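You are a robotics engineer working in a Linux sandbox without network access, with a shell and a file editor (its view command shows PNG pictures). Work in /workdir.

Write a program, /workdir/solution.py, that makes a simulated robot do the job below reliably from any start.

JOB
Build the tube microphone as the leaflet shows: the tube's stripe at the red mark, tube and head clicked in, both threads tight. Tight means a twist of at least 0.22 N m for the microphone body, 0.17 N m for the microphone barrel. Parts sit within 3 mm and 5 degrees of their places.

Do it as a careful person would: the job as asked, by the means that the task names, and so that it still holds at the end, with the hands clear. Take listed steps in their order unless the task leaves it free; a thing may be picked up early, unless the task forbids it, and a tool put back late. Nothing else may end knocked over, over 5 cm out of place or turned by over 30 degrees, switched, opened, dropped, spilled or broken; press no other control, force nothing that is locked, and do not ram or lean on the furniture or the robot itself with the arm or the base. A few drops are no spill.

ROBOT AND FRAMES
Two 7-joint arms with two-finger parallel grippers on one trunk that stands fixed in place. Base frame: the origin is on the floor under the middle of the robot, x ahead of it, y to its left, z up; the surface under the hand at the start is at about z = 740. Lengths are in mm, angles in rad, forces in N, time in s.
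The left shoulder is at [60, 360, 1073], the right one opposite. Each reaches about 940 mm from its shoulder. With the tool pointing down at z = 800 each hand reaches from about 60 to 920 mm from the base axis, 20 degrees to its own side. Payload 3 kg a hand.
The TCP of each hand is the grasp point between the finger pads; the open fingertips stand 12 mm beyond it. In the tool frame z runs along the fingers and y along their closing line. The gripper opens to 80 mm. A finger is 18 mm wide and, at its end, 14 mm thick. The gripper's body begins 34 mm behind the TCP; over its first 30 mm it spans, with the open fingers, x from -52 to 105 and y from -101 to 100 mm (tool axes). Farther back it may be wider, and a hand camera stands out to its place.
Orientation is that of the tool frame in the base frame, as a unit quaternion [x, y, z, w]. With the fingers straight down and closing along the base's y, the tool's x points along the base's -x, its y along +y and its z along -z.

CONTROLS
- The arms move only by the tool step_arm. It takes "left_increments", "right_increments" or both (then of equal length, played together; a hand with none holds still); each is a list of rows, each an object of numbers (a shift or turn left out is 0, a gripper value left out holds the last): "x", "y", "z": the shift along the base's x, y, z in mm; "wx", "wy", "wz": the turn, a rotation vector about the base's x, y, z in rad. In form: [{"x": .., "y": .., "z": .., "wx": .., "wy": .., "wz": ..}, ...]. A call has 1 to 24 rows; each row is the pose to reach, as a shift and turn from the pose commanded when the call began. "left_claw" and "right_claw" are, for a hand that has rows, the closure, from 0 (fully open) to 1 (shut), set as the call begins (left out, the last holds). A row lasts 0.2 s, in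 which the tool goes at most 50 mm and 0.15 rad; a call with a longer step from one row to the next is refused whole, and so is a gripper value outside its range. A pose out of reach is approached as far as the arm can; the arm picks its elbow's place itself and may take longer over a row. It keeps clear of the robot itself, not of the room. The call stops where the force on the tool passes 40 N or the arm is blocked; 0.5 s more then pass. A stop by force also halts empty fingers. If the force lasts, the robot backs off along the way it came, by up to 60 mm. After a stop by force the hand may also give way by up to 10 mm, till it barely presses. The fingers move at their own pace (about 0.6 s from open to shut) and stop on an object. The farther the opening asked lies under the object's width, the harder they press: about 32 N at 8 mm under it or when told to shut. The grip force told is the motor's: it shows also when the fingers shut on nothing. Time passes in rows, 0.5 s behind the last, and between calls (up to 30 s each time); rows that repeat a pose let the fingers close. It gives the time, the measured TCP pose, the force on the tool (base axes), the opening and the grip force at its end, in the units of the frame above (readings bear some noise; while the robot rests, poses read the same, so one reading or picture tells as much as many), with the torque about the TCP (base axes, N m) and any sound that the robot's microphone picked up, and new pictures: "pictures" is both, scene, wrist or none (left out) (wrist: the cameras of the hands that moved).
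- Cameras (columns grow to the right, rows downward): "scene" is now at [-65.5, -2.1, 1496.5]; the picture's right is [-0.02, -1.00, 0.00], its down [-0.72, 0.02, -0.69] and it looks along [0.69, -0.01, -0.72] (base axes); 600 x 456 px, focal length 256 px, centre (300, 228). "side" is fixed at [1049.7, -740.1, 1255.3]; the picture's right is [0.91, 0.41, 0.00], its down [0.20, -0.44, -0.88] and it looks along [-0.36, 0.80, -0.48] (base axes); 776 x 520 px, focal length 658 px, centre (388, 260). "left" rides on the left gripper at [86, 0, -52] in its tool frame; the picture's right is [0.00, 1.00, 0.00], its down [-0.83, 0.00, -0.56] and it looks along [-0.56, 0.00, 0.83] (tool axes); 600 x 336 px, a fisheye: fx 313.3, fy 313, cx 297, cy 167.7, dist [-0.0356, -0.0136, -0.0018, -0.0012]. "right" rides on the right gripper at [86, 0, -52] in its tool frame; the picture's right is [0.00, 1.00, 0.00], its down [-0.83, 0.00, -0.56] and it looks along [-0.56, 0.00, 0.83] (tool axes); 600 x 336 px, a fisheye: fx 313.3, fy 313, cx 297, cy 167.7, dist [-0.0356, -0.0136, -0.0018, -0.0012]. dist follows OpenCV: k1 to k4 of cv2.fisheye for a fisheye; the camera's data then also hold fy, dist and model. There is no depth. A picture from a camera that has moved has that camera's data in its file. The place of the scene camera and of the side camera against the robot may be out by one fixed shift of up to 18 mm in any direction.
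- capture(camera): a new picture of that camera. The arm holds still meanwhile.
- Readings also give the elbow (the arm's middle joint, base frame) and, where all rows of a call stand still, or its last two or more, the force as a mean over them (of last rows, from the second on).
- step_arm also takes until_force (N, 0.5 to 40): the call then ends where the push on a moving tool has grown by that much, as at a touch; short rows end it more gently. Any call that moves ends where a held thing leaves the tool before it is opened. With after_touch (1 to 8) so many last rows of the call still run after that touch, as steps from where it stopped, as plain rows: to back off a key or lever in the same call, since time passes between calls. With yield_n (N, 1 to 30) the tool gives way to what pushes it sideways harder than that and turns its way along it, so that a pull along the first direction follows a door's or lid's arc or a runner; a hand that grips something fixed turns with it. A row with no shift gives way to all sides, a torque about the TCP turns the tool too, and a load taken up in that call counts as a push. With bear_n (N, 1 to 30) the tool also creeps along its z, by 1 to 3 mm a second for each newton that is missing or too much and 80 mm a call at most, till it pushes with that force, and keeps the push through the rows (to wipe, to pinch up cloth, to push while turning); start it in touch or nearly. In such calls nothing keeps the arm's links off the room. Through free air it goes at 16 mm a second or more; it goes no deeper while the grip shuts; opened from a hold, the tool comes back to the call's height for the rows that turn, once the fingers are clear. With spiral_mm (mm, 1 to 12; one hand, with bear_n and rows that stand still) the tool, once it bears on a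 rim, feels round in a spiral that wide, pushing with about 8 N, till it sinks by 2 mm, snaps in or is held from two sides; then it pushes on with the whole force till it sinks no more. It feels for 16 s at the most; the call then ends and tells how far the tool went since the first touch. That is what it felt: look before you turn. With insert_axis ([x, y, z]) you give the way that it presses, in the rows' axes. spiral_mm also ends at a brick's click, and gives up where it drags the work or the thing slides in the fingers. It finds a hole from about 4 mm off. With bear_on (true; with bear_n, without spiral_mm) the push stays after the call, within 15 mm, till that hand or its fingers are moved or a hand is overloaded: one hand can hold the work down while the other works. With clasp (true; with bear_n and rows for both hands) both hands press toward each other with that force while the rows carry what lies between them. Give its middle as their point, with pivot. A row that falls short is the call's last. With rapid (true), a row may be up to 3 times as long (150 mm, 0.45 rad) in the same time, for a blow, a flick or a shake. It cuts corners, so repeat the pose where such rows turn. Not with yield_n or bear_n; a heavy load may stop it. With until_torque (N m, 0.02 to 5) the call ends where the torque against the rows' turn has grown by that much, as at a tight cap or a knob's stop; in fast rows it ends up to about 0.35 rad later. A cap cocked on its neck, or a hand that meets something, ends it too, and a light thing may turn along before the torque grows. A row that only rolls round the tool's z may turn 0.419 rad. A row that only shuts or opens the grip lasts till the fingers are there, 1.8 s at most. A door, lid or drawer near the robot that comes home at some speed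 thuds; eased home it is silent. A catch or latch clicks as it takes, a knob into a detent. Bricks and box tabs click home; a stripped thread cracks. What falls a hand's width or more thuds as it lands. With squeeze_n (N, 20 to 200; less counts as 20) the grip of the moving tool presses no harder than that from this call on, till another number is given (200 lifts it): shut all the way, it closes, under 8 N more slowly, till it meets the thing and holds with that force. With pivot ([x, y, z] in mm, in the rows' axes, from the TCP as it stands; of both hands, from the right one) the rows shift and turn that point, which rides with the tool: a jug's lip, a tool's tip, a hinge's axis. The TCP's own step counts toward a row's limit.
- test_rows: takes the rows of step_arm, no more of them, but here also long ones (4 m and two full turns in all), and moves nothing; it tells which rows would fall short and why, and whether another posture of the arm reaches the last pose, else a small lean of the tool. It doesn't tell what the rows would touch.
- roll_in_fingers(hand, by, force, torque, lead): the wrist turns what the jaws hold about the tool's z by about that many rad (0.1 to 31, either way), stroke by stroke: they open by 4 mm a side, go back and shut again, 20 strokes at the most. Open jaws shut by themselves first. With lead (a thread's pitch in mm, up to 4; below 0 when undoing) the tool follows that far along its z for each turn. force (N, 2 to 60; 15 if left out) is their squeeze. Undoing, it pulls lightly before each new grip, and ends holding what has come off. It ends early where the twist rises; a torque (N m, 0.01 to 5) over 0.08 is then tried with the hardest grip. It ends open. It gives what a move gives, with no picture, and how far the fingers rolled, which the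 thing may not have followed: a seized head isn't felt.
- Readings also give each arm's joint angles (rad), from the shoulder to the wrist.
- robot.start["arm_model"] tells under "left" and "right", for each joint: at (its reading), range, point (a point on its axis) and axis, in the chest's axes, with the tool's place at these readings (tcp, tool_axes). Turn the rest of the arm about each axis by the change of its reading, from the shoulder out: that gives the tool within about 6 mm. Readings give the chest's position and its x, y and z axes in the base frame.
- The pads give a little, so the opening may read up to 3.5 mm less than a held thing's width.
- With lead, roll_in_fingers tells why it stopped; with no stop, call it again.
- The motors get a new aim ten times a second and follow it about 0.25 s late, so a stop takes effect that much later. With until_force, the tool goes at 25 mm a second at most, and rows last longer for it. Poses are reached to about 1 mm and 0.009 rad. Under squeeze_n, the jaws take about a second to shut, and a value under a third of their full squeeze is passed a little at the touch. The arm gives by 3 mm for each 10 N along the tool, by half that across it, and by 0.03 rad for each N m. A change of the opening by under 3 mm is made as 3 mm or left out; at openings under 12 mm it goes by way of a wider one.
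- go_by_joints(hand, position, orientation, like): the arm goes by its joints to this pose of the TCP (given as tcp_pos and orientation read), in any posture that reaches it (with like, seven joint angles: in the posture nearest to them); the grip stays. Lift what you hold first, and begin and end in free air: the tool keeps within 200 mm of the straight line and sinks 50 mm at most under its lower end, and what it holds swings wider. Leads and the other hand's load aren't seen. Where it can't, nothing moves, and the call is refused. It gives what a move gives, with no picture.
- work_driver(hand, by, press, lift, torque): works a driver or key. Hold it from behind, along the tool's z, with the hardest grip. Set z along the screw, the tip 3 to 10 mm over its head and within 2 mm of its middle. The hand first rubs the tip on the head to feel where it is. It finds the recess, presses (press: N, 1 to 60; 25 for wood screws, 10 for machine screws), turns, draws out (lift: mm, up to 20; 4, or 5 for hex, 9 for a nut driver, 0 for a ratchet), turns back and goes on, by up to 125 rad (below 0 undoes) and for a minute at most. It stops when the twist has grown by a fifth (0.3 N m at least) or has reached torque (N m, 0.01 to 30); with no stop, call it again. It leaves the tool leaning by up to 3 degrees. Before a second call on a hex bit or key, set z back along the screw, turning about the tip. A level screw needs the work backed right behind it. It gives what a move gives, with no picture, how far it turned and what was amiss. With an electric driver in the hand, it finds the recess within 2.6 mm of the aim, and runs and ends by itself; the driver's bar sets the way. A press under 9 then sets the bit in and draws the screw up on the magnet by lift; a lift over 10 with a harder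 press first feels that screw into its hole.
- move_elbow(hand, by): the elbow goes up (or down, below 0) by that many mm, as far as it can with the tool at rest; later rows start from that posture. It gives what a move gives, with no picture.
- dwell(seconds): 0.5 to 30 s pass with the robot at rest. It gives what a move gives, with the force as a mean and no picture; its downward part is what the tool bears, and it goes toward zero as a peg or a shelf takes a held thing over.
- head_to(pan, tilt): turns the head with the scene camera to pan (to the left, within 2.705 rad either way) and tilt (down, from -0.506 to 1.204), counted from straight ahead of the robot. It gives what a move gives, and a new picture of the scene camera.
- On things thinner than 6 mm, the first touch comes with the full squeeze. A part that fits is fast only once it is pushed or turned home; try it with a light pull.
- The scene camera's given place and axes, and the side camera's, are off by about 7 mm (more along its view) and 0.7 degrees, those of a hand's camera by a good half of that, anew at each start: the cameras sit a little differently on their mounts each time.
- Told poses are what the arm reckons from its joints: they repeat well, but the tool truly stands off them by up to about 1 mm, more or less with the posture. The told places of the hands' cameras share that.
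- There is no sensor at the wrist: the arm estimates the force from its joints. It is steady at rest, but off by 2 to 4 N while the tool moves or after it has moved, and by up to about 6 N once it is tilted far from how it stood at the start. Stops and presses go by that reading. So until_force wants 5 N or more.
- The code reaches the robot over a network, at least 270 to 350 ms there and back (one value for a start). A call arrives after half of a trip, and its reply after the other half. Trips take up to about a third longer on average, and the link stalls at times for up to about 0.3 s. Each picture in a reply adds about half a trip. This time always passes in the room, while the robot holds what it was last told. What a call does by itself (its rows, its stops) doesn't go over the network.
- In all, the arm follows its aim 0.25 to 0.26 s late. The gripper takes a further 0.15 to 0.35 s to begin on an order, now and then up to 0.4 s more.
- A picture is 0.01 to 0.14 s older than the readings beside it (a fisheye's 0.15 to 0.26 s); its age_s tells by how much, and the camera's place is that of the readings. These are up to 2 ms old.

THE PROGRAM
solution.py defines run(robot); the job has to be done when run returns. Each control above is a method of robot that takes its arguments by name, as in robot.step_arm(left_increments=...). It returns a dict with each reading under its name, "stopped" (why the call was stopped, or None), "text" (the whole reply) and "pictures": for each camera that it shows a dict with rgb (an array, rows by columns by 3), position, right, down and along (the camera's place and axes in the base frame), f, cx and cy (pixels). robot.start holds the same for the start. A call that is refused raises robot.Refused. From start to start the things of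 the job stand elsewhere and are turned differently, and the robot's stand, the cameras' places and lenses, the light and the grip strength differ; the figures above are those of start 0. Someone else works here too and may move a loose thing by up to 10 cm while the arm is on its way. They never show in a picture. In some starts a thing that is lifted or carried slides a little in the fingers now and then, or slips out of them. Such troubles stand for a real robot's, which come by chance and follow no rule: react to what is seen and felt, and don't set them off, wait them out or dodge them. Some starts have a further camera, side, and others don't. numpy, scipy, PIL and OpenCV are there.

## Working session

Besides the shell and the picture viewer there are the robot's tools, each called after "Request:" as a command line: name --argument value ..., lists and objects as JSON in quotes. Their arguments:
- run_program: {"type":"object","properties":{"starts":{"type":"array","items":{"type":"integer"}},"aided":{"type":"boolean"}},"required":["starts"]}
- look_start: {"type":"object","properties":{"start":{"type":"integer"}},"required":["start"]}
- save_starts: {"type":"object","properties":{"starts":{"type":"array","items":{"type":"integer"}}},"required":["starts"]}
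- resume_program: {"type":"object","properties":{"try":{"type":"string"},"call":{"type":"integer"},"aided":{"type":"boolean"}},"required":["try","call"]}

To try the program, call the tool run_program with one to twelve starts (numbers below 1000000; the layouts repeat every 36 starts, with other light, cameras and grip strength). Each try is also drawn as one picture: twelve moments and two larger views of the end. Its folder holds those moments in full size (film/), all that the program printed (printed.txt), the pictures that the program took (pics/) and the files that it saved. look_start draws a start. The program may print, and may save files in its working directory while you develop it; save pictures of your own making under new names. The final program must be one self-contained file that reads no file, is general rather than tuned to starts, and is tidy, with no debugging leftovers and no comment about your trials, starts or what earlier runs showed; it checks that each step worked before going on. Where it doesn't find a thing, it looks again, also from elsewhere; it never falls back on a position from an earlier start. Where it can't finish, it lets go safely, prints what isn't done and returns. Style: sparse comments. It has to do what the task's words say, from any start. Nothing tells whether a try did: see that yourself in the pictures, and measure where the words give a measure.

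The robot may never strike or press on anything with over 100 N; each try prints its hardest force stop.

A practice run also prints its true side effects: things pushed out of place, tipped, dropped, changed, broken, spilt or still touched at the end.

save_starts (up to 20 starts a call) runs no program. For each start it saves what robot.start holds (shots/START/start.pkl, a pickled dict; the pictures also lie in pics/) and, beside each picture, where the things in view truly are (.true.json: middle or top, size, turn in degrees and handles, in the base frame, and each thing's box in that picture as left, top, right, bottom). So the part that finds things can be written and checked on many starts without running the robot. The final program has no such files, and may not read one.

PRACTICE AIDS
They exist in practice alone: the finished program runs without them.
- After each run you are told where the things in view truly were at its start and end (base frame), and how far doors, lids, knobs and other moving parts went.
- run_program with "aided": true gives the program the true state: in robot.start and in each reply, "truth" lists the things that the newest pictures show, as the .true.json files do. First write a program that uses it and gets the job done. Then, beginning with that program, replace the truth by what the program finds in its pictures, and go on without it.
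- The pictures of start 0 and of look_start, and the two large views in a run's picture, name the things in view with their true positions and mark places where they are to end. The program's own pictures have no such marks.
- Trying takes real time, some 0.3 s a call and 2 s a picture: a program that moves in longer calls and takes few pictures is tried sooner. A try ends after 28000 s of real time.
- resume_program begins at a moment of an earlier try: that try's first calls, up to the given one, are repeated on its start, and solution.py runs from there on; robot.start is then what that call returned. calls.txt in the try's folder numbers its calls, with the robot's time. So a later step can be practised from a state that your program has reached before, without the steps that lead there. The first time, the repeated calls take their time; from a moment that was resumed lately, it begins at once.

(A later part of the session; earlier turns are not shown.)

```bash
cd /workdir/dev; cat a_head.py b_solids.py c_fit.py
```

```text
"""Builds the tube microphone. Lengths are in mm, angles in rad, poses are 4x4 matrices."""
import re
from collections import namedtuple
from functools import cached_property

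import cv2
import numpy as np
from scipy.spatial.transform import Rotation

TABLE = 740.0
HANDS = ("left", "right")
OTHER = {"left": "right", "right": "left"}
X, Y, Z = np.eye(3)


class Trouble(Exception):
    """A step did not work."""


class Refusal(Trouble):
    """The robot did not accept a call."""


class FootMoved(Trouble):
    """The foot is not where it was last seen."""


SETBACKS = (Trouble, LookupError, ValueError)  # the last two come of pictures that show nothing to fit to


def second(pair):
    return pair[1]


# ---------------------------------------------------------------- geometry

def unit(v):
    return v / np.linalg.norm(v, axis=-1, keepdims=True)


def turn(vector):
    return Rotation.from_rotvec(np.array(vector, float)).as_matrix()


def rotvec(matrix):
    return Rotation.from_matrix(matrix).as_rotvec()


def pose(place=(0, 0, 0), axes=np.eye(3)):
    T = np.eye(4)
    T[:3, :3], T[:3, 3] = axes, place
    return T


def shift(x=0.0, y=0.0, z=0.0):
    return pose((x, y, z))


def spin(axis, angle):
    return pose(axes=turn(axis * angle))


def inv(T):
    return np.linalg.inv(T)


def put(T, points):
    return np.asarray(points, float) @ T[:3, :3].T + T[:3, 3]


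def moved(T, by):
    return shift(*by) @ T


def bearing(v):
    return np.arctan2(v[1], v[0])


def wrap(angle):
    return (angle + np.pi) % (2 * np.pi) - np.pi


def between(a, b):
    return np.arccos(np.clip(np.dot(unit(a), unit(b)), -1, 1))


def gap(A, B):
    return np.linalg.norm(A[:3, 3] - B[:3, 3])


def blend(A, B, share):
    return pose(A[:3, 3] + share * (B[:3, 3] - A[:3, 3]), turn(share * rotvec(B[:3, :3] @ A[:3, :3].T)) @ A[:3, :3])


def line(a, b, step):
    count = max(2, int(np.ceil(np.linalg.norm(np.subtract(b, a)) / step)) + 1)
    return np.linspace(a, b, count)


# ---------------------------------------------------------------- solids
# Each gives its distance to points, and its outline from an eye as points with tangents.

def join(pieces):
    pieces = list(pieces) or [(np.zeros((0, 3)), np.zeros((0, 3)))]
    return tuple(np.concatenate(column) for column in zip(*pieces))


def circle(radius, height, step):
    a = np.linspace(0, 2 * np.pi, max(8, int(2 * np.pi * radius / step)), endpoint=False)
    c, s = np.cos(a), np.sin(a)
    return np.c_[radius * c, radius * s, np.full(len(a), height)], np.c_[-s, c, 0 * a]


def stroke(a, b, step):
    ends = line(a, b, step)
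    points = (ends[1:] + ends[:-1]) / 2
    return points, np.tile(unit(ends[-1] - ends[0]), (len(points), 1))


class Cone:
    def __init__(self, low, high, radius, top=None, bore=0.0, rims=(0, 1), clear=False):
        self.low, self.high, self.bore, self.rims, self.clear = low, high, bore, rims, clear
        self.radii = (radius, radius if top is None else top)

    def distance(self, p):
        r, z = np.hypot(p[..., 0], p[..., 1]), p[..., 2]
        side = r - np.interp(z, (self.low, self.high), self.radii)
        if self.bore:
            side = np.maximum(side, self.bore - r)
        ends = np.maximum(self.low - z, z - self.high)
        return np.minimum(np.maximum(side, ends), 0) + np.hypot(np.maximum(side, 0), np.maximum(ends, 0))

    def outline(self, eye, step):
        heights = (self.low, self.high)
        pieces = [circle(r, heights[i], step) for i in self.rims for r in (self.radii[i], self.bore) if r]
        slope = (self.radii[1] - self.radii[0]) / (self.high - self.low)
        cosine = (self.radii[0] + slope * (eye[2] - self.low)) / max(np.hypot(*eye[:2]), 1e-6)
        if abs(cosine) < 1:
            for a in bearing(eye) + np.arccos(cosine) * np.array([-1, 1]):
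                ends = [(r * np.cos(a), r * np.sin(a), z) for r, z in zip(self.radii, heights)]
                pieces.append(stroke(*ends, step))
        return join(pieces)


class Ball:
    clear = False

    def __init__(self, height, radius):
        self.centre, self.radius = Z * height, radius

    def distance(self, p):
        return np.linalg.norm(p - self.centre, axis=-1) - self.radius

    def outline(self, eye, step):
        ray = eye - self.centre
        back = self.radius ** 2 / np.linalg.norm(ray)
        across = unit(np.cross(ray, (0.31, 0.77, 0.56)))
        axes = np.c_[across, np.cross(unit(ray), across), unit(ray)]
        points, tangents = circle(np.sqrt(max(self.radius ** 2 - back ** 2, 1)), back, step)
        return points @ axes.T + self.centre, tangents @ axes.T


class Dome(Ball):
    def outline(self, eye, step):
        points, tangents = super().outline(eye, step)
        upper = points[:, 2] > self.centre[2]
        return points[upper], tangents[upper]


class Box:
    clear = False

    def __init__(self, xs, ys, zs):
        self.ends = np.array([xs, ys, zs], float)

    def distance(self, p):
        out = np.maximum(self.ends[:, 0] - p, p - self.ends[:, 1])
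        return np.minimum(out.max(-1), 0) + np.linalg.norm(np.maximum(out, 0), axis=-1)

    def outline(self, eye, step):
        corner = lambda k: [self.ends[i, k >> i & 1] for i in range(3)]
        return join(stroke(corner(k), corner(k | 1 << i), step)
                    for k in range(8) for i in range(3) if not k >> i & 1)


class Placed:
    """A solid at a pose."""

    def __init__(self, T, solid):
        self.T, self.back, self.solid, self.clear = T, inv(T), solid, solid.clear

    def distance(self, p):
        return self.solid.distance(put(self.back, p))

    def outline(self, eye, step):
        points, tangents = self.solid.outline(put(self.back, eye), step)
        return put(self.T, points), tangents @ self.T[:3, :3].T


class Plain(Placed):
    """A solid at a pose that shows no edges to rely on."""

    def outline(self, eye, step):
        return join([])


class Drawing:
    """Lines and circles on a face."""
    clear = True

    def __init__(self, lines=(), circles=()):
        self.lines, self.circles = lines, circles

    def distance(self, p):
        return np.full(p.shape[:-1], np.inf)

    def outline(self, eye, step):
        pieces = [stroke(a, b, step) for corners in self.lines for a, b in zip(corners, corners[1:])]
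        for x, y, z, radius in self.circles:
            points, tangents = circle(radius, z, step)
            pieces.append((points + (x, y, 0), tangents))
        return join(pieces)


class Group:
    clear = False

    def __init__(self, *solids):
        self.solids = solids

    def distance(self, p):
        return np.min([s.distance(p) for s in self.solids], axis=0)

    def hides(self, p):
        return sum((s.distance(p) < -0.15 for s in self.solids if not s.clear), np.zeros(p.shape[:-1], bool))

    def outline(self, eye, step):
        return join(s.outline(eye, step) for s in self.solids)


def painted(colour, solid):
    solid.colour = colour
    return solid


def rectangle(xs, ys, z):
    return [(xs[i], ys[j], z) for i, j in ((0, 0), (1, 0), (1, 1), (0, 1), (0, 0))]


def seen(points, eye, things):
    """Which points no thing, given as (pose, shape), hides from the eye."""
    rays = eye - points
    reach = np.r_[np.geomspace(0.4, 8, 9), np.arange(11, 60, 3.5), np.arange(60, 260, 7)]
    reach = np.minimum(reach, np.linalg.norm(rays, axis=1, keepdims=True) - 20)
    probes = points[:, None] + unit(rays)[:, None] * reach[..., None]
    free = np.ones(len(points), bool)
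    for T, shape in things:
        free[free] = ~shape.hides(put(inv(T), probes[free])).any(1)
    return free


# ---------------------------------------------------------------- pictures

class View:
    """A picture with its camera. `mount` corrects the camera's told pose."""

    def __init__(self, picture, mount=np.eye(4)):
        self.picture, self.mount = picture, mount
        u, _, vt = np.linalg.svd(np.c_[picture["right"], picture["down"], picture["along"]])
        self.told = pose(picture["position"], u @ vt)
        self.size = picture["rgb"].shape[1::-1]
        self.logs = cv2.GaussianBlur(np.log(picture["rgb"].astype(np.float32) + 12), (0, 0), 0.7)
        self.blockers = []

    @property
    def T(self):
        return self.told @ self.mount

    @property
    def eye(self):
        return self.T[:3, 3]

    @cached_property
    def edges(self):
        """Strength of the edges across eight directions."""
        du, dv = (cv2.Sobel(cv2.GaussianBlur(self.logs, (0, 0), 0.7), -1, *order) / 8 for order in ((1, 0), (0, 1)))
        across = [contrast(du * np.float32(np.cos(a)) + dv * np.float32(np.sin(a))) for a in np.arange(8) * np.pi / 8]
        return np.array([cv2.GaussianBlur(np.sqrt(np.clip(c, 0.01, 0.12)), (0, 0), 0.9) for c in across])

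    def pixels(self, c):
        p = self.picture
        r = np.hypot(c[..., 0], c[..., 1]) + 1e-9
        a = np.minimum(np.arctan2(r, c[..., 2]), 1.4)
        k = p.get("dist", ())
        scale = (np.tan(a) if p.get("model") != "fisheye" else
                 a * (1 + a ** 2 * np.polyval(k[::-1], a ** 2))) / r
        return np.stack([p["f"] * scale * c[..., 0] + p["cx"],
                         p.get("fy", p["f"]) * scale * c[..., 1] + p["cy"]], -1)

    def project(self, points):
        return self.pixels(put(inv(self.T), points))

    def within(self, uv, margin=3):
        centre = np.array(self.size) / 2
        return (abs(uv - centre) < centre - margin).all(-1) & (np.linalg.norm(uv - centre, axis=-1) < 310 - margin)


def sample(image, uv):
    shape = uv.shape[:-1]
    flat = uv.reshape(-1, 2).astype(np.float32)
    grid = np.resize(flat, (len(flat) // 1024 + 1, 1024, 2))
    values = cv2.remap(image, grid, None, cv2.INTER_LINEAR)
    return values.reshape(grid.size // 2, -1)[:len(flat)].reshape(shape + image.shape[2:])


def contrast(change):
    """Strength of a step in log colour, with hue weighted over brightness."""
    grey = change.mean(-1, keepdims=True)
    return np.sqrt(grey[..., 0] ** 2 + 3 * ((change - grey) ** 2).sum(-1))


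def visible_outline(view, shape, T, others=()):
    """Points of the shape's outline in its own frame, and their normals in the picture."""
    step = max(1.2, 3.5 * gap(view.T, T) / view.picture["f"])
    points, tangents = shape.outline(put(inv(T), view.eye), step)
    world = put(T, points)
    uv = view.project(world)
    along = view.project(put(T, points + 0.1 * tangents)) - uv
    keep = view.within(uv, 6)
    keep[keep] = seen(world[keep], view.eye, [(T, shape), *others, *view.blockers])
    return points[keep], unit(along[keep] + 1e-12) @ [[0, 1], [-1, 0]]


def nearest_edges(view, uv, normals, reach):
    """Pixels of the best edge along each normal, with weights."""
    offsets = np.arange(-reach - 1, reach + 1.01, 0.5)
    across = uv[:, None] + normals[:, None] * offsets[:, None]
    sideways = (normals @ [[0, -1], [1, 0]])[:, None]
    profile = sum(sample(view.logs, across + k * sideways) for k in (-1.5, 0, 1.5)) / 3
    strength = contrast(profile[:, 2:] - profile[:, :-2])
    left, mid, right = strength[:, :-2], strength[:, 1:-1], strength[:, 2:]
    offsets = offsets[2:-2]
    merit = np.sqrt(mid) * (mid >= left) * (mid > right) * np.exp(-(offsets / reach) ** 2)
    pick = np.arange(len(uv)), merit.argmax(1)
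    bend = np.minimum(left[pick] + right[pick] - 2 * mid[pick], -1e-6)
    offset = offsets[pick[1]] + np.clip((left[pick] - right[pick]) / bend / 4, -0.25, 0.25)
    weight = np.clip((mid[pick] - 0.02) / 0.06, 0, 1) * (merit[pick] > 0)
    return uv + normals * offset[:, None], weight


def nudge(d):
    return pose(d[:3], turn(d[3:]))


def edge_terms(view, shape, T, frame, reach, others):
    """Edge misfits, their weights, and their slopes by a nudge of the thing (in `frame`) and of the camera."""
    points, normals = visible_outline(view, shape, T, others)
    if len(points) == 0:
        return np.zeros(0), np.zeros(0), np.zeros((0, 6)), np.zeros((0, 6))
    world = put(T, points)
    c = put(inv(view.T), world)
    uv = view.pixels(c)
    found, weight = nearest_edges(view, uv, normals, reach)
    misfit = ((found - uv) * normals).sum(1)
    slope = np.stack([((view.pixels(c + 0.01 * e) - uv) * normals).sum(1) / 0.01 for e in (X, Y, Z)], 1)
    local = slope @ view.T[:3, :3].T @ frame[:3, :3]
    weight = weight / (1 + (misfit / (0.3 * reach)) ** 2) ** 2
    return misfit, weight, np.c_[local, np.cross(put(inv(frame), world), local)], -np.c_[slope, np.cross(c, slope)]


def lock_on(shape, T, views, spread, frame, others):
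    """Of many nudges, drawn ever nearer to the best so far, the one that lays the outline most on edges."""
    outlines = []
    for view in views:
        points, normals = visible_outline(view, shape, T, others)
        uv = view.project(put(T, points))
        slopes = np.stack([view.project(put(frame @ nudge(0.01 * step) @ inv(frame) @ T, points)) - uv
                           for step in np.diag(spread)]) / 0.01
        outlines.append((view, uv, slopes, np.round(bearing(normals.T) * 8 / np.pi).astype(int) % 8))
    count = max(sum(len(uv) for _, uv, *_ in outlines), 1)
    random, best = np.random.default_rng(0), np.zeros((1, 6))
    for scale, keep in ((0.9, 30), (0.3, 12), (0.15, 5), (0.07, 2), (0.03, 1)):
        trials = np.vstack([best, random.choice(best, 700) + random.normal(0, scale, (700, 6))])
        scores = -0.001 * (trials ** 2).sum(1)
        for view, uv, slopes, directions in outlines:
            u, v = np.clip(uv + np.tensordot(trials, slopes, 1) + 0.5, 0, np.subtract(view.size, 1)).astype(int).T
            scores += view.edges[directions[:, None], v, u].sum(0) / count
        best = trials[np.argsort(-scores)[:keep]]
    return best[0]


def fit(shape, T, views, freedom, frame=None, others=()):
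    """Fits a pose to the edges. `freedom` gives the spread of three shifts and three turns in `frame`.

    Returns the pose and the share of the outline that lies on edges.
    """
    spread, frame = np.array(freedom, float), shift(*T[:3, 3]) if frame is None else frame
    local, total = inv(frame) @ T, lock_on(shape, T, views, spread, frame, others)
    frame = frame @ nudge(total * spread)
    for reach in (4, 3, 2, 2):
        misfit, weight, slopes, _ = join(edge_terms(v, shape, frame @ local, frame, reach, others) for v in views)
        if len(misfit) < 12:
            return T, 0.0
        J = slopes * spread
        trust = weight / (0.7 * reach) ** 2
        d = np.linalg.solve(J.T * trust @ J + np.eye(6), J.T @ (trust * misfit) - total)
        total, frame = total + d, frame @ nudge(d * spread)
    return frame @ local, np.mean((abs(misfit) < 1) * (weight > 0.1))


def calibrate(sightings, reaches=(8, 8, 6, 4, 3, 2, 2, 2)):
    """Fits one camera's mount together with things given as [shape, pose, freedom, views]."""
    views = [v for *_, group in sightings for v in group]
    spread = np.concatenate([[4, 4, 4, 0.008, 0.008, 0.008]] + [s[2] for s in sightings])
    total = np.zeros(len(spread))
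    for reach in reaches:
        H, g = np.eye(len(spread)), -total
        for k, (shape, T, _, group) in enumerate(sightings):
            misfit, weight, own, camera = join(edge_terms(v, shape, T, shift(*T[:3, 3]), reach, ()) for v in group)
            J = np.zeros((len(misfit), len(spread)))
            J[:, :6], J[:, 6 * k + 6:6 * k + 12] = camera, own
            J *= spread
            trust = weight / (0.7 * reach) ** 2
            H, g = H + J.T * trust @ J, g + J.T @ (trust * misfit)
        d = np.linalg.solve(H, g)
        total = total + d
        steps = (d * spread).reshape(-1, 6)
        mount = views[0].mount @ nudge(steps[0])
        for view in views:
            view.mount = mount
        for sighting, step in zip(sightings, steps[1:]):
            frame = shift(*sighting[1][:3, 3])
            sighting[1] = frame @ nudge(step) @ inv(frame) @ sighting[1]
    return mount
```

```bash
cd /workdir/dev; cat d_parts.py e_find.py
```

```text
# ---------------------------------------------------------------- the parts
# Each has z along its axis as built.

STUD, SLOT = shift(-30.2, 0, 19), shift(52.5, 0, 38)
BOARD = shift(y=-96) @ spin(X, -np.pi / 6)
MARK_TOP = 48.5
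PIN_HOLES = [(8.75 * np.cos(a), 8.75 * np.sin(a), 48, 1.5) for a in (np.arange(8) + 0.5) * np.pi / 4]
SHAPES = {
    "foot": Group(painted("black", Box((-85.3, 85.3), (-55, 55), (0, 16.3))),
                  painted("black", Plain(np.eye(4), Box((-80, 80), (-50, 50), (0, 19)))),
                  painted("steel", Placed(STUD, Cone(0, 25, 5, rims=(1,)))),
                  painted("steel", Placed(SLOT, Box((-9, 9), (-13, 13), (-19, 0)))),
                  Placed(SLOT, Drawing([rectangle((-3, 3), (-7.2, 7.2), 0)]))),
    "washer": Group(painted("black", Cone(0, 14, 21.5)), Drawing(circles=[(0, 0, 14, 5.5)])),
    "body": Group(painted("white", Plain(np.eye(4), Cone(0, 6, 25))), Cone(0, 26.6, 26.3),
                  painted("brass", Cone(26.6, 32.3, 22.4, rims=(0,))), painted("white", Cone(32.3, 48, 19.8)),
                  Drawing([rectangle((11.4, 20), (-1.4, 1.4), MARK_TOP)], [*PIN_HOLES, (0, 0, 0, 5)])),
    "tube": Group(Cone(-14, 0, 3.6, rims=(0,)), painted("brown", Cone(0, 16, 16.4)),
                  Cone(16, 44, 13.4, rims=(), clear=True), painted("steel", Plain(np.eye(4), Cone(16, 46, 10))),
                  Plain(np.eye(4), Ball(44, 14)), Dome(46, 10.9)),
    "ring": Group(painted("red", Cone(0, 12, 19.5, bore=13.5))),
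    "barrel": Group(Cone(0, 4, 26.2, bore=22.5), painted("white", Cone(4, 82, 26.2, rims=(1,))),
                    Cone(82, 86, 26.2, rims=(1,)), painted("white", Cone(86, 94.5, 26.2, 23.5, rims=())),
                    Cone(94.5, 99, 23.5, 13, rims=()), Cone(99, 104, 12.1), Drawing(circles=[(0, 0, 104, 6.3)])),
    "head": Group(painted("steel", Ball(0, 24.6)), Cone(-5.2, 5.2, 25), painted("steel", Cone(-36.4, -21, 11.6)),
                  painted("brass", Cone(-46.4, -36.4, 5.9, rims=(0,)))),
    "shield": Group(painted("black", Placed(shift(z=180) @ spin(Y, np.pi / 2),
                                            Group(Cone(-4.9, 4.9, 40, bore=35), Cone(-1, 1, 35, rims=())))),
                    painted("black", Box((-6.3, 6.3), (-6.3, 6.3), (85, 123))), Cone(19.5, 140, 3.6, rims=()),
                    Box((-9, 9), (-11.2, 11.2), (18, 19.5)), Plain(np.eye(4), Box((-2, 2), (-6, 6), (0, 18)))),
    "rack": Group(painted("wood", Box((-85, 85), (-25, 25), (0, 20))), Box((-106, 106), (-11, 11), (0, 2)),
                  Drawing(circles=[(0, 0, 20, 6)])),
    "leaflet": Group(painted("white", Placed(BOARD, Box((-210, 210), (0, 4), (0, 304)))),
                     Plain(shift(y=97) @ spin(X, 0.155), Box((-210, 210), (-8, 0), (0, 266)))),
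}
FITTINGS, STEM = Group(*SHAPES["foot"].solids[2:]), Group(*SHAPES["shield"].solids[1:])
EXTENT = {"foot": 105, "washer": 26, "body": 56, "tube": 62, "ring": 24, "barrel": 110, "head": 52, "shield": 225,
          "rack": 108, "leaflet": 340}
ROUND = ("washer", "body", "tube", "ring", "barrel", "head")
MIDDLE = {"tube": 8, "barrel": 48, "body": 24, "shield": 180}
WOBBLE = {"head": (0.7, 1e-4, 0.25), "shield": (3, 0.1, 0.04)}  # rise, roll and tilt where a part lies unevenly
SLACK = {"leaflet": 10, "shield": 12}


def lying(height, degrees):
    return shift(z=height) @ spin(Y, np.radians(degrees))


UPRIGHT = np.eye(4)
ENDS = np.array([UPRIGHT, spin(Z, np.pi)])
# The ways a thing can rest on the table, the usual one first.
RESTS = {"leaflet": [UPRIGHT], "rack": [UPRIGHT], "foot": [UPRIGHT], "ring": [UPRIGHT], "barrel": [lying(26, 90), UPRIGHT],
         "body": [UPRIGHT, lying(26, 90), lying(48, 180)], "tube": [lying(18, 96)], "head": [lying(25, tilt) for tilt in (90, 66, 125, 160)],
         "washer": [UPRIGHT], "shield": [lying(6, 91) @ shift(z=-180)]}


def bulk(name):
    """Small balls that line a part."""
    span = np.arange(-220, 221, 10)
    points = np.stack(np.meshgrid(span, span, span + 5), -1).reshape(-1, 3)
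    points = points[abs(SHAPES[name].distance(points) + 3) < 5]
    return np.c_[points, np.full(len(points), 5)]


BULK = {name: bulk(name) for name in (*ROUND, "foot", "shield")}


# ---------------------------------------------------------------- finding things by their colours

# Middle and spread of brightness, redness and blueness, as logarithms against the lit mat.
COLOURS = {
    "mat": ((-0.2, 0.0, 0.02), (0.6, 0.07, 0.08)),
    "black": ((-0.7, 0.22, 0.06), (0.45, 0.08, 0.09)),
    "steel": ((-0.1, 0.2, 0.14), (0.75, 0.11, 0.12)),
    "white": ((0.35, 0.24, 0.2), (0.45, 0.09, 0.13)),
    "brass": ((-0.2, 0.33, -0.25), (0.6, 0.14, 0.2)),
    "brown": ((-0.5, 0.47, -0.02), (0.5, 0.15, 0.1)),
    "red": ((-0.4, 1.0, -0.02), (0.7, 0.33, 0.2)),
    "wood": ((0.1, 0.38, -0.07), (0.45, 0.09, 0.09)),
}
TONES = np.array([[1 / 3, 1, 0.073], [1 / 3, -1, -0.927], [1 / 3, 0, 1.073]], np.float32)
CELL = 4.0


def mat_colour(views):
    logs = np.concatenate([view.logs.reshape(-1, 3) for view in views])
    green = logs @ (-1, 2, -1)
    return np.median(logs[green > np.percentile(green, 70)], axis=0)


def likeness(view, colour):
    middle, spread = np.array(COLOURS[colour], np.float32)
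    misfit = ((((view.logs - view.cast) @ TONES - middle) / spread) ** 2).sum(-1)
    return 1 / (1 + (misfit / 2.2) ** 2)


def light_at(view, place):
    """The mat's colour in the light around this place."""
    tones = (sample(view.logs, view.project(circle(45, TABLE, 2)[0] + (*place[:2], 0))) - view.cast) @ TONES
    green = np.linalg.norm(tones[:, 1:], axis=1) < 0.12
    return view.cast + (min(np.median(tones[green, 0]) + 0.2, 0) if green.sum() > 10 else 0)


def uncovered(view, things):
    """A picture that is 1 where neither the things nor the hand are seen."""
    mask = view.within(np.indices(view.size).T).astype(np.float32).copy()
    for T, shape in [*things, *view.blockers]:
        for solid in shape.solids:
            points = put(inv(view.T) @ T, solid.outline(put(inv(T), view.eye), 6)[0])
            points = points[points[:, 2] > 5]
            if len(points) > 2:
                cv2.fillConvexPoly(mask, cv2.convexHull(view.pixels(points).round().astype(np.int32)), 0)
    return mask


def stencil(name, rest):
    """Points by colour on the top of a resting thing, and on the mat around it."""
    step = EXTENT[name] / 22
    span = np.arange(-26, 27) * step
    ys = span[span < -20] if name == "leaflet" else span  # the leaflet hides what is behind it
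    grid = np.stack(np.meshgrid(span, ys, np.arange(rest[2, 3] + EXTENT[name], 0, -step / 2), indexing="ij"), -1)
    distances = np.array([solid.distance(put(inv(rest), grid)) for solid in SHAPES[name].solids])
    inside = distances.min(0) < step / 4
    covered = inside.any(2).astype(np.uint8)
    i, j = np.nonzero(covered)
    k = inside.argmax(2)[i, j]
    colours = np.array([getattr(solid, "colour", "") for solid in SHAPES[name].solids])[distances[:, i, j, k].argmin(0)]
    marks = {colour: grid[i, j, k][colours == colour] for colour in sorted(set(colours) - {""})}
    away = cv2.distanceTransform(1 - covered, cv2.DIST_L2, 5) * step
    marks["mat"] = grid[:, :, -1][abs(away - 6 - step) <= step / 2]
    random = np.random.default_rng(0)
    return {colour: random.permutation(points)[:40] for colour, points in marks.items()}


class Search:
    """Looks for one thing in some views, leaving out what the others cover."""

    def __init__(self, name, views, others):
        self.name, self.views, self.others = name, views, others
        self.masks, self.pictures = [uncovered(view, others) for view in views], {}

    def presence(self, colour, points):
        if colour not in self.pictures:
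            self.pictures[colour] = [np.dstack([likeness(view, colour) * mask, mask])
                                     for view, mask in zip(self.views, self.masks)]
        total = sum(sample(picture, view.project(points)) for view, picture in zip(self.views, self.pictures[colour]))
        return (total[..., 0] + (0.12 if colour == "mat" else 0.01)) / (total[..., 1] + 0.2)

    def match(self, T):
        """How well the colours agree with the thing resting at this pose."""
        base = shift(*T[:2, 3], TABLE)
        marks = {colour: put(base, points) for colour, points in stencil(self.name, inv(base) @ T).items()}
        if len(self.views) == 1:
            marks = {colour: points[seen(points + 2 * Z, self.views[0].eye, [(T, SHAPES[self.name])])]
                     for colour, points in marks.items()}
        shares = [self.presence(colour, points).mean() for colour, points in marks.items() if len(points)]
        return np.prod(shares) ** (1 / len(shares))

    def guesses(self, rest, low, high):
        margin = int(1.25 * EXTENT[self.name] / CELL) + 1
        xs, ys = (np.arange(a - margin * CELL, b + margin * CELL, CELL) for a, b in zip(low, high))
        ground = np.stack(np.meshgrid(xs, ys, [TABLE], indexing="ij"), -1)[:, :, 0]
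        nx, ny, storey = len(xs) - 2 * margin, len(ys) - 2 * margin, max(6, EXTENT[self.name] / 14)
        headings = np.linspace(0, 2 * np.pi, 1 if self.name in ROUND and abs(rest[2, 2]) > 0.99 else 48, endpoint=False)
        marks, scores = stencil(self.name, rest), np.ones((len(headings), nx, ny), np.float32)
        for colour, points in marks.items():
            levels = np.round(points[:, 2] / storey)
            layers = {level: self.presence(colour, ground + level * storey * Z) for level in set(levels)}
            for score, heading in zip(scores, headings):
                cells = np.round(put(spin(Z, heading), points)[:, :2] / CELL).astype(int).clip(-margin, margin) + margin
                score *= sum(layers[level][i:i + nx, j:j + ny] for (i, j), level in zip(cells, levels)) / len(points)
        for _ in range(4):
            k, i, j = np.unravel_index(scores.argmax(), scores.shape)
            place = shift(xs[i + margin], ys[j + margin], TABLE)
            yield scores[k, i, j] ** (1 / len(marks)), place @ spin(Z, headings[k]) @ rest
            scores[abs(wrap(headings - headings[k])) < 0.7, max(i - 7, 0):i + 8, max(j - 7, 0):j + 8] = 0

    def pivot(self, T):
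        return pose(put(T, MIDDLE.get(self.name, 0) * Z), turn(Z * bearing(T[:, 2])))

    def swung(self, T, count):
        swings = np.linspace(0, 2 * np.pi, count if abs(T[2, 2]) < 0.99 else 1, endpoint=False)
        return [self.pivot(T) @ spin(Z, swing) @ inv(self.pivot(T)) @ T for swing in swings]

    def settle(self, T):
        """The pose near T that fits the edges, and its quality."""
        freedom = (0.01, 1e-4, 1e-4) if abs(T[2, 2]) > 0.99 else WOBBLE.get(self.name, (0.7, 1e-4, 0.01))
        T, share = fit(SHAPES[self.name], T, self.views, (4, 4, *freedom, 0.15), self.pivot(T), self.others)
        match = self.match(T) * (self.name != "head" or T[2, 2] < 0.5)  # else its stem would be in the table
        return T, np.sqrt(match * share * (share if len(self.views) == 1 else match))  # close up, edges tell more

    def best(self, low=(280, -680), high=(1020, 680)):
        guesses = sorted((guess for rest in RESTS[self.name] for guess in self.guesses(rest, low, high)),
                         key=lambda guess: -guess[0])
        results = [self.settle(T) for score, T in guesses[:6] if score > 0.75 * guesses[0][0]]
        for count in (12, 2):
            results += [self.settle(T) for T in self.swung(max(results, key=second)[0], count)]
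        T, quality = max(results, key=second)
        if self.name == "foot":  # only the edges of its small fittings tell one end from the other
            T = max(T @ ENDS, key=lambda T: fit(FITTINGS, T, self.views, (1, 1, 0.01, 1e-4, 1e-4, 0.01), others=self.others)[1])
        if self.name == "shield":  # the hoop tells nothing of which way the stem lies
            stems = [fit(STEM, T, self.views, (3, 3, 3, 1e-4, 0.07, 0.12), self.pivot(T), self.others) for T in self.swung(T, 24)]
            return self.settle(max(stems, key=second)[0])
        return T, quality


# ---------------------------------------------------------------- the cameras' mounts

def pads(opening):
    corners = np.array([(9, 2, 9), (9, 9.4, 9.1), (9, 9.5, -5.2), (-9, 8.9, -5.7), (-9, 0.5, -5.7), (-9, 0.5, 0.8)])
    corners[:, 1] += opening / 2
    return Group(Drawing([corners, corners * (1, -1, 1)]))


def rough_mount(views):
    """The shift of a hand's camera that lays the outline of the dark finger pads on the pictures."""
    points, tangents = pads(views[0].opening).outline(None, 1.5)
    shifts = np.stack(np.meshgrid(*[np.arange(-12, 12.1, 0.75)] * 3), -1).reshape(-1, 1, 3)
    ahead, along = (views[0].pixels(put(inv(CAMERA), p)) for p in (points, points + 0.1 * tangents))
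    inward = unit(along - ahead) @ [[0, 1], [-1, 0]] * np.sign(points[:, 1:2])
    uv = views[0].pixels(put(inv(CAMERA), points) - shifts)
    grey = np.mean([view.logs.mean(-1) for view in views], axis=0)
    steps = sample(grey, uv - 2 * inward) - sample(grey, uv + 2 * inward)
    return pose(shifts[np.clip(steps, -0.3, 0.6).mean(1).argmax(), 0])


def find_mount(views, things=()):
    """Sets the mount of a hand's camera from its open pads, and from upright things given as (pose, shape)."""
    bare = [View(view.picture, rough_mount(views) if not things else view.mount) for view in views[:2]]
    sightings = [[pads(view.opening), view.tool, [0.01] * 3 + [1e-4] * 3, [same]] for view, same in zip(views, bare)]
    sightings += [[shape, T, (5, 5, 0.01, 1e-4, 1e-4, 0.1), views] for T, shape in things]
    mount = calibrate(sightings, (5, 4, 3, 2, 2))
    for view in views:
        view.mount = mount
    return mount
```

```bash
cd /workdir/dev; cat f_arm.py g_rig.py
```

```text
# ---------------------------------------------------------------- the arms

LINKS = np.array([(0, 0, 0), (0, 0, 0), (0, 0, 316), (82.5, 0, 0), (-82.5, 0, 384), (0, 0, 0), (-88, 0, 107)])
CAMERA = pose((86.3, 0, -51.3), turn(Y * -0.597) @ turn(Z * np.pi / 2))
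DOWN = spin(Y, np.pi)
STRETCH = 0.55  # the elbow is straight a little under this angle

# Balls (link, x, y, z, radius) that cover the right arm with room to spare; the left one is its mirror image.
ARM_BALLS = np.array([
    (2, 0, 0, -150, 80), (2, 30, 0, -50, 85), (3, 0, 35, 0, 78), (3, 0, -35, 0, 78), (3, -82, 0, 85, 78),
    (4, 0, 0, -230, 74), (4, 0, 45, -170, 68), (4, 0, 80, -115, 55), (4, 0, 80, -60, 58), (4, 0, 75, 0, 68),
    (5, 0, 0, 0, 64), (5, -44, 0, 0, 60), (5, -88, 0, -45, 56), (5, -88, 0, 0, 56), (5, -88, 0, 45, 55),
    (6, 0, 0, -28, 54), (6, 0, 62, -26, 40), (6, 0, -62, -26, 40)])


def lattice(xs, ys, zs, radius):
    return np.array([(x, y, z, radius) for x in xs for y in ys for z in zs], float)


PALM_BALLS = np.vstack([
    lattice((-20, 0, 20), np.linspace(-94, 94, 11), (-42,), 9),
    lattice((-14, 14), np.linspace(-86, 86, 7), (-64, -88), 19),
    lattice((-47,), (-13, 13), (-41, -67), 6),
    lattice((80, 96), (-9, 9), (-52, -72), 10), lattice((55,), (0,), (-80,), 12)])
OUTER_BALLS = np.vstack([lattice((0,), np.linspace(-80, 80, 5), (-66,), 32), [(88, 0, -64, 24), (-32, 0, -56, 22)]])
FINGER = np.vstack([lattice((-6, 6), (3, 11), (9, -3), 3), lattice((-4, 4), (14,), (-15,), 7),
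                    lattice((-4, 4), (19,), (-27,), 8)])


def hand_balls(opening):
    finger = FINGER + (0, opening / 2, 0, 0)
    return np.vstack([PALM_BALLS, finger, finger * (1, -1, 1, 1)])


def hand_solid(opening):
    half = opening / 2
    fingers = [Box((-11, 11), sorted((s * (half - 1), s * (half + thick))), zs)
               for s in (-1, 1) for thick, zs in ((16, (-12, 14)), (28, (-36, -10)))]
    return Group(Box((-30, 30), (-102, 102), (-100, -34)), *fingers)


class Arm:
    """Kinematics, for many postures at once."""

    def __init__(self, name, start):
        model = start["arm_model"][name]
        self.name, self.side = name, 1 if name == "left" else -1
        self.shoulder = np.add(start["chest position"], model["point"][0])
        self.low, self.high = np.array(model["range"]).T
        self.low[3], self.middle = STRETCH, (self.low[6] + self.high[6]) / 2
        self.axes = np.array([-self.side * Z, Y] * 3 + [-self.side * Z])

    def frames(self, Q):
        """The frames of the seven links and of the tool."""
        Q = np.reshape(Q, (-1, 7))
        steps = np.tile(np.eye(4), (len(Q), 8, 1, 1))
        steps[:, :7, :3, :3] = turn((Q[..., None] * self.axes).reshape(-1, 3)).reshape(-1, 7, 3, 3)
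        steps[:, :, :3, 3] = np.vstack([self.shoulder, LINKS[1:], 100 * Z])
        for k in range(1, 8):
            steps[:, k] = steps[:, k - 1] @ steps[:, k]
        return steps

    def tool(self, q):
        return self.frames(q)[0, 7]

    def solve(self, goals, Q, rounds):
        """Moves the postures to the goals by least joint motion, as the robot does. Also tells which got there."""
        Q = np.array(Q, float).reshape(-1, 7)
        goals = np.broadcast_to(goals, (len(Q), 4, 4))
        todo = np.arange(len(Q))
        for _ in range(rounds + 1):
            F = self.frames(Q[todo])
            tip = F[:, 7, :3, 3]
            error = np.c_[(goals[todo, :3, 3] - tip) / 300, rotvec(goals[todo, :3, :3] @ F[:, 7, :3, :3].mT)]
            off = np.linalg.norm(error, axis=1) > 1e-3
            todo, F, tip, error = todo[off], F[off], tip[off], error[off]
            if not len(todo):
                break
            axes = np.einsum("nkij,kj->nki", F[:, :7, :3, :3], self.axes)
            JT = np.concatenate([np.cross(axes, tip[:, None] - F[:, :7, :3, 3]) / 300, axes], 2)
            step = (JT @ np.linalg.solve(JT.mT @ JT + 3e-4 * np.eye(6), error[..., None]))[..., 0]
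            Q[todo] += step / np.maximum(1, abs(step).max(1, keepdims=True) / 0.5)
            Q[:, :6] = np.clip(Q[:, :6], self.low[:6], self.high[:6])
        reached = np.ones(len(Q), bool)
        reached[todo] = False
        return Q, reached

    def postures(self, goals):
        """Postures with the elbow up, out and in that reach the goals, and the goal that each reaches."""
        swings = np.array([0.0, 0.6, 1.1, 1.5, -0.5, -0.9])
        offset = goals[:, :3, 3] - 207 * goals[:, :3, 2] - self.shoulder
        near = np.flatnonzero(np.linalg.norm(offset, axis=1) < 810)
        index, swing = np.repeat(near, len(swings)), np.tile(swings, len(near))
        if not len(index):
            return np.zeros((0, 7)), index
        Q = np.tile([0, 0.4, 0, 2.0, 0, 0.9, 0], (len(index), 1))
        Q[:, 0] = -self.side * bearing(offset[index].T) - 0.75 * swing
        Q[:, 1:6] += np.c_[0.6 * swing ** 2, swing, 0 * swing, -swing, 0.3 * swing ** 2]
        twist = self.frames(Q)[:, 7, :3, :3].mT @ goals[index, :3, :3]
        Q[:, 6] = -self.side * np.arctan2(twist[:, 1, 0] - twist[:, 0, 1], twist[:, 0, 0] + twist[:, 1, 1])
        Q, reached = self.solve(goals[index], Q, 20)
        Q[:, 6] = self.middle + wrap(Q[:, 6] - self.middle)
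        return Q[reached], index[reached]

    def ease(self, Q):
        return np.minimum(Q - self.low, self.high - Q).min(-1)

    def balls(self, Q, in_hand):
        """Centres and radii of the arm's balls, followed by the ones given in the tool frame."""
        F = self.frames(Q)
        link = F[:, ARM_BALLS[:, 0].astype(int)]
        local = ARM_BALLS[:, 1:4] * (1, -self.side, 1)
        arm = np.einsum("nkij,kj->nki", link[..., :3, :3], local) + link[..., :3, 3]
        hand = in_hand[:, :3] @ F[:, 7, :3, :3].mT + F[:, 7, None, :3, 3]
        return np.concatenate([arm, hand], 1), np.r_[ARM_BALLS[:, 4], in_hand[:, 3]]


# ---------------------------------------------------------------- planning and moving

TRUNK = Box((-300, 150), (-460, 460), (0, 1150))
SELF = (ARM_BALLS[:, 0] == 4) & (ARM_BALLS[:, 3] < -50)
LET_SLIP = "left the tool"  # a move also ends with these words when the part has only stirred in the fingers


class Rig:
    """The robot with what it knows of the table."""

    def __init__(self, robot):
        self.robot, self.reading = robot, dict(robot.start)
        self.arms = {hand: Arm(hand, robot.start) for hand in HANDS}
        self.mounts = {hand: np.eye(4) for hand in HANDS}
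        self.bias = {hand: np.zeros(3) for hand in HANDS}
        self.at = {hand: self.told(hand) for hand in HANDS}
        self.casts = dict.fromkeys(HANDS)
        self.things, self.built, self.fences = {}, ["foot"], []
        self.held = {}  # hand: (part, its pose in the tool frame)
        self.widths, self.snapped = {}, False
        self.caution = 1.0  # share of the usual berth that the arms keep
        self.random, self.whim = np.random.default_rng(0), 0.0  # whim makes a second try differ from the first

    def call(self, control, **arguments):
        try:
            reply = getattr(self.robot, control)(**arguments)
        except self.robot.Refused as refusal:
            raise Refusal(f"{control} was refused: {refusal}") from None
        self.reading.update(reply)
        sounds = re.findall("snap|pop", " ".join(re.findall("heard:.*", reply["text"])))
        self.snapped = sounds[-1] == "snap" if sounds else self.snapped
        return reply

    def told(self, hand):
        axes = Rotation.from_quat(self.reading[f"{hand}_orientation"]).as_matrix()
        return pose(self.reading[f"{hand}_tcp_pos"] + self.bias[hand], axes)

    def joints(self, hand):
        return np.array(self.reading[f"{hand}_joint angles"])

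    def opening(self, hand):
        return self.reading[f"{hand}_grip_width"]

    def look(self, hand):
        view = View(self.call("capture", camera=hand)["pictures"][hand], self.mounts[hand])
        self.at[hand] = view.tool = view.told @ inv(CAMERA)
        self.bias[hand] = view.tool[:3, 3] - self.reading[f"{hand}_tcp_pos"]
        view.hand, view.opening, view.cast = hand, self.opening(hand), self.casts[hand]
        view.blockers = [(view.tool, hand_solid(view.opening))]
        return view

    def clearance(self, hand, Q, opening, load=None, floor=TABLE, skip=(), partner=None):
        """Least distance of the arm, the hand and its load from everything else, for each posture."""
        in_hand = hand_balls(opening)
        n, palm, fingers = np.cumsum([len(ARM_BALLS), len(PALM_BALLS), 2 * len(FINGER)])
        if load:
            name, grip = load
            in_hand = np.vstack([in_hand, np.c_[put(grip, BULK[name][:, :3]), BULK[name][:, 3]]])
        centres, radii = self.arms[hand].balls(Q, in_hand)
        radii[n:palm] += 2
        room = centres[..., 2] - radii - floor
        room[:, palm:] += 1
        room[:, fingers:] += 10
        radii[:n] *= 0.85 + 0.15 * self.caution

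        other, things = OTHER[hand], dict(self.things)
        if other in self.held and other not in skip:
            things[self.held[other][0]] = self.at[other] @ self.held[other][1]
        for name, T in things.items():
            if name not in skip:
                near = np.linalg.norm(centres - T[:3, 3], axis=-1) - radii < EXTENT[name] + 30
                found = SHAPES[name].distance(put(inv(T), centres[near])) - self.caution * SLACK.get(name, 0)
                room[near] = np.minimum(room[near], found - np.broadcast_to(radii, near.shape)[near])
        for box in self.fences:
            room = np.minimum(room, box.distance(centres) - radii)

        if other not in skip:
            others, sizes = self.arms[other].balls(self.joints(other) if partner is None else partner, OUTER_BALLS)
            for centre, size in zip(others[0], sizes):
                if (abs(centre - centres[:, :n]).max(-1) < 330).any():
                    room = np.minimum(room, np.linalg.norm(centres - centre, axis=-1) - radii - size)
        room[:, 9:] = np.minimum(room[:, 9:], TRUNK.distance(centres[:, 9:]) - radii[9:])
        for k in np.flatnonzero(SELF):
            own = np.linalg.norm(centres[:, n:] - centres[:, k, None], axis=-1) - radii[n:] - radii[k]
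            room[:, n:] = np.minimum(room[:, n:], own)
        return room.min(1)

    def plan(self, hand, paths, opening, load=None, from_here=False, **options):
        """Rates straight-line paths of the tool, and gives the best posture to begin each in."""
        arm, paths = self.arms[hand], np.array(paths)
        first, index = arm.postures(paths[:, 0])
        if from_here:
            first, index = np.tile(self.joints(hand), (len(paths), 1)), np.arange(len(paths))
        Q, ease, room = first, np.full(len(first), 0.4), np.full(len(first), 20.0)
        for k in range(paths.shape[1]):
            if len(Q):
                Q, reached = arm.solve(paths[index, k], Q, 8)
                ease = np.minimum(ease, arm.ease(Q))
                keep = reached & (ease > 0.03 + 0.03 * self.caution)
                if keep.any():
                    room[keep] = np.minimum(room[keep], self.clearance(hand, Q[keep], opening, load, **options))
                keep &= room > 0
                first, index, Q, ease, room = (a[keep] for a in (first, index, Q, ease, room))
        merit = (np.sqrt(ease / 0.4) + np.sqrt(room / 20) - 0.1 * abs(first[:, 4])
                 - 0.03 * abs(first - self.joints(hand)).max(1) + self.random.uniform(0, self.whim, len(first)))
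        scores, postures = np.full(len(paths), -np.inf), np.zeros((len(paths), 7))
        order = np.argsort(merit)
        scores[index[order]], postures[index[order]] = merit[order], first[order]
        return scores, postures

    def lifts(self, hand, q, room):
        """Postures higher and higher over q, that keep off things and off the end of the arm's reach."""
        arm, chain = self.arms[hand], [q]
        ways = np.vstack([(0, 0, 50), circle(20, 45, 15)[0], circle(45, 35, 35)[0]])
        while len(chain) < 10 and arm.tool(chain[-1])[2, 3] < 1130:
            Q, reached = arm.solve(np.array([moved(arm.tool(chain[-1]), way) for way in ways]), [chain[-1]] * len(ways), 10)
            least = np.min([room(Q + share * (chain[-1] - Q)) for share in (0, 0.25, 0.5, 0.75)], axis=0)
            good = reached & (arm.ease(Q) > 0.03) & (least > min(room(chain[-1])[0] - 2, 3))
            if not good.any():
                break
            chain.append(Q[np.argmax(np.where(good, np.minimum(room(Q), 22) + 0.2 * ways[:, 2], -np.inf))])
        return chain

    def route(self, hand, goal):
        """Postures that lead to the goal clear of everything, as low as may be."""
        arm = self.arms[hand]
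        room = lambda Q: self.clearance(hand, Q, self.opening(hand), self.held.get(hand), TABLE + 30)
        free = lambda a, b: room(line(a, b, 0.03)).min() > min(room([a, b]).min() - 2, 15)
        ups, downs = (self.lifts(hand, end, room) for end in (self.joints(hand), goal))
        pairs = sorted(np.ndindex(len(ups), len(downs)), key=lambda pair: sum(pair) + max(pair))
        stops = next((ups[:i + 1] + downs[j::-1] for i, j in pairs
                      if room([ups[i], downs[j]]).min() > 8 and free(ups[i], downs[j])), None)
        for _ in range(200 if stops is None else 0):
            via = np.clip((ups[-1] + downs[-1]) / 2 + self.random.normal(0, 0.5, 7), arm.low + 0.1, arm.high - 0.1)
            if room(via)[0] > 20 and free(ups[-1], via) and free(via, downs[-1]):
                stops = [*ups, via, *downs[::-1]]
                break
        if stops is None:
            raise Trouble(f"there is no clear way for the {hand} arm")
        for k in range(len(stops) - 2, 0, -1):
            if between(*np.diff([arm.tool(q)[:3, 3] for q in stops[k - 1:k + 2]], axis=0) + 1e-6) < 0.1 and free(*stops[k - 1:k + 2:2]):
                del stops[k]
        return stops[1:]

    def slack(self, hand):
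        return self.reading[f"{hand}_finger_force"] < 0.5

    def check_grip(self):
        for hand in self.held:
            if self.slack(hand) or self.opening(hand) < self.widths[hand] - 4:
                raise Trouble(f"the {self.held.pop(hand)[0]} has slipped out of the fingers")

    def hop(self, hand, q, splits=2):
        T = self.arms[hand].tool(q)
        try:
            stopped = self.call("go_by_joints", hand=hand, position=T[:3, 3].tolist(), like=q.tolist(),
                                orientation=Rotation.from_matrix(T[:3, :3]).as_quat().tolist())["stopped"]
        except Refusal:
            if not splits:
                return self.glide(hand, T)
            self.hop(hand, (self.joints(hand) + q) / 2, splits - 1)
            return self.hop(hand, q, splits - 1)
        self.at[hand] = self.told(hand)
        self.check_grip()
        if splits and LET_SLIP in str(stopped):
            self.hop(hand, q, splits - 1)
        elif stopped:
            raise Trouble(stopped)

    def swing(self, hand, goal):
        """Moves the joints evenly to a posture."""
        hops = int(np.ceil((abs(goal - self.joints(hand)) / ([0.9] * 6 + [2.5]) - 0.01).max()))
        for q in np.linspace(self.joints(hand), goal, hops + 1)[1:]:
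            self.hop(hand, q)

    def travel(self, hand, goal):
        for stop in self.route(hand, goal):
            self.swing(hand, stop)

    def go(self, hand, paths, costs=0.0, **options):
        """Travels to the beginning of the best of these paths, and tells which it is."""
        scores, postures = self.plan(hand, paths, self.opening(hand), self.held.get(hand), **options)
        best = np.argmax(scores - costs)
        if scores[best] == -np.inf:
            raise Trouble(f"the {hand} arm can't get there")
        self.travel(hand, postures[best])
        return best

    def step(self, hand, goal, speed=120, rest=0, **options):
        """One straight move of the tool. Tells why it was stopped, if it was."""
        for _ in range(3):
            here = self.at[hand]
            way = np.r_[goal[:3, 3] - here[:3, 3], rotvec(goal[:3, :3] @ here[:3, :3].T)]
            count = max(np.linalg.norm(way[:3]) / (0.2 * speed), np.linalg.norm(way[3:]) / 0.12, 1)
            count = min(int(np.ceil(count)), 24 - rest)
            rows = [dict(zip(("x", "y", "z", "wx", "wy", "wz"), (way * min(1, (k + 1) / count)).tolist()))
                    for k in range(count + rest)]
            stopped = self.call("step_arm", **{f"{hand}_increments": rows}, **options)["stopped"]
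            self.at[hand] = self.told(hand) if stopped or "bear_n" in options else goal
            self.check_grip()
            if LET_SLIP not in str(stopped):
                break
        return stopped

    def glide(self, hand, goal, speed=120):
        """Moves the tool in a straight line through free air."""
        for _ in range(3):
            stopped = self.step(hand, goal, speed)
            if stopped:
                raise Trouble(stopped)
            if gap(self.told(hand), goal) < 3:
                return
            self.at[hand] = self.told(hand)
        raise Trouble(f"the {hand} arm fell short")

    def jaws(self, hand, opening, squeeze=200):
        if abs(self.opening(hand) - opening) > 1:
            claw = {f"{hand}_claw": float(np.clip(1 - opening / 80, 0, 1))}
            self.step(hand, self.at[hand], rest=2, squeeze_n=squeeze, **claw)

    def park(self, hand):
        side = self.arms[hand].side
        spot = shift(400, 520 * side, 1130)
        if gap(self.at[hand], spot) > 20:
            self.go(hand, [[spot @ spin(Z, side * yaw) @ DOWN] for yaw in (0.4, -1.2, -2.4)])
```

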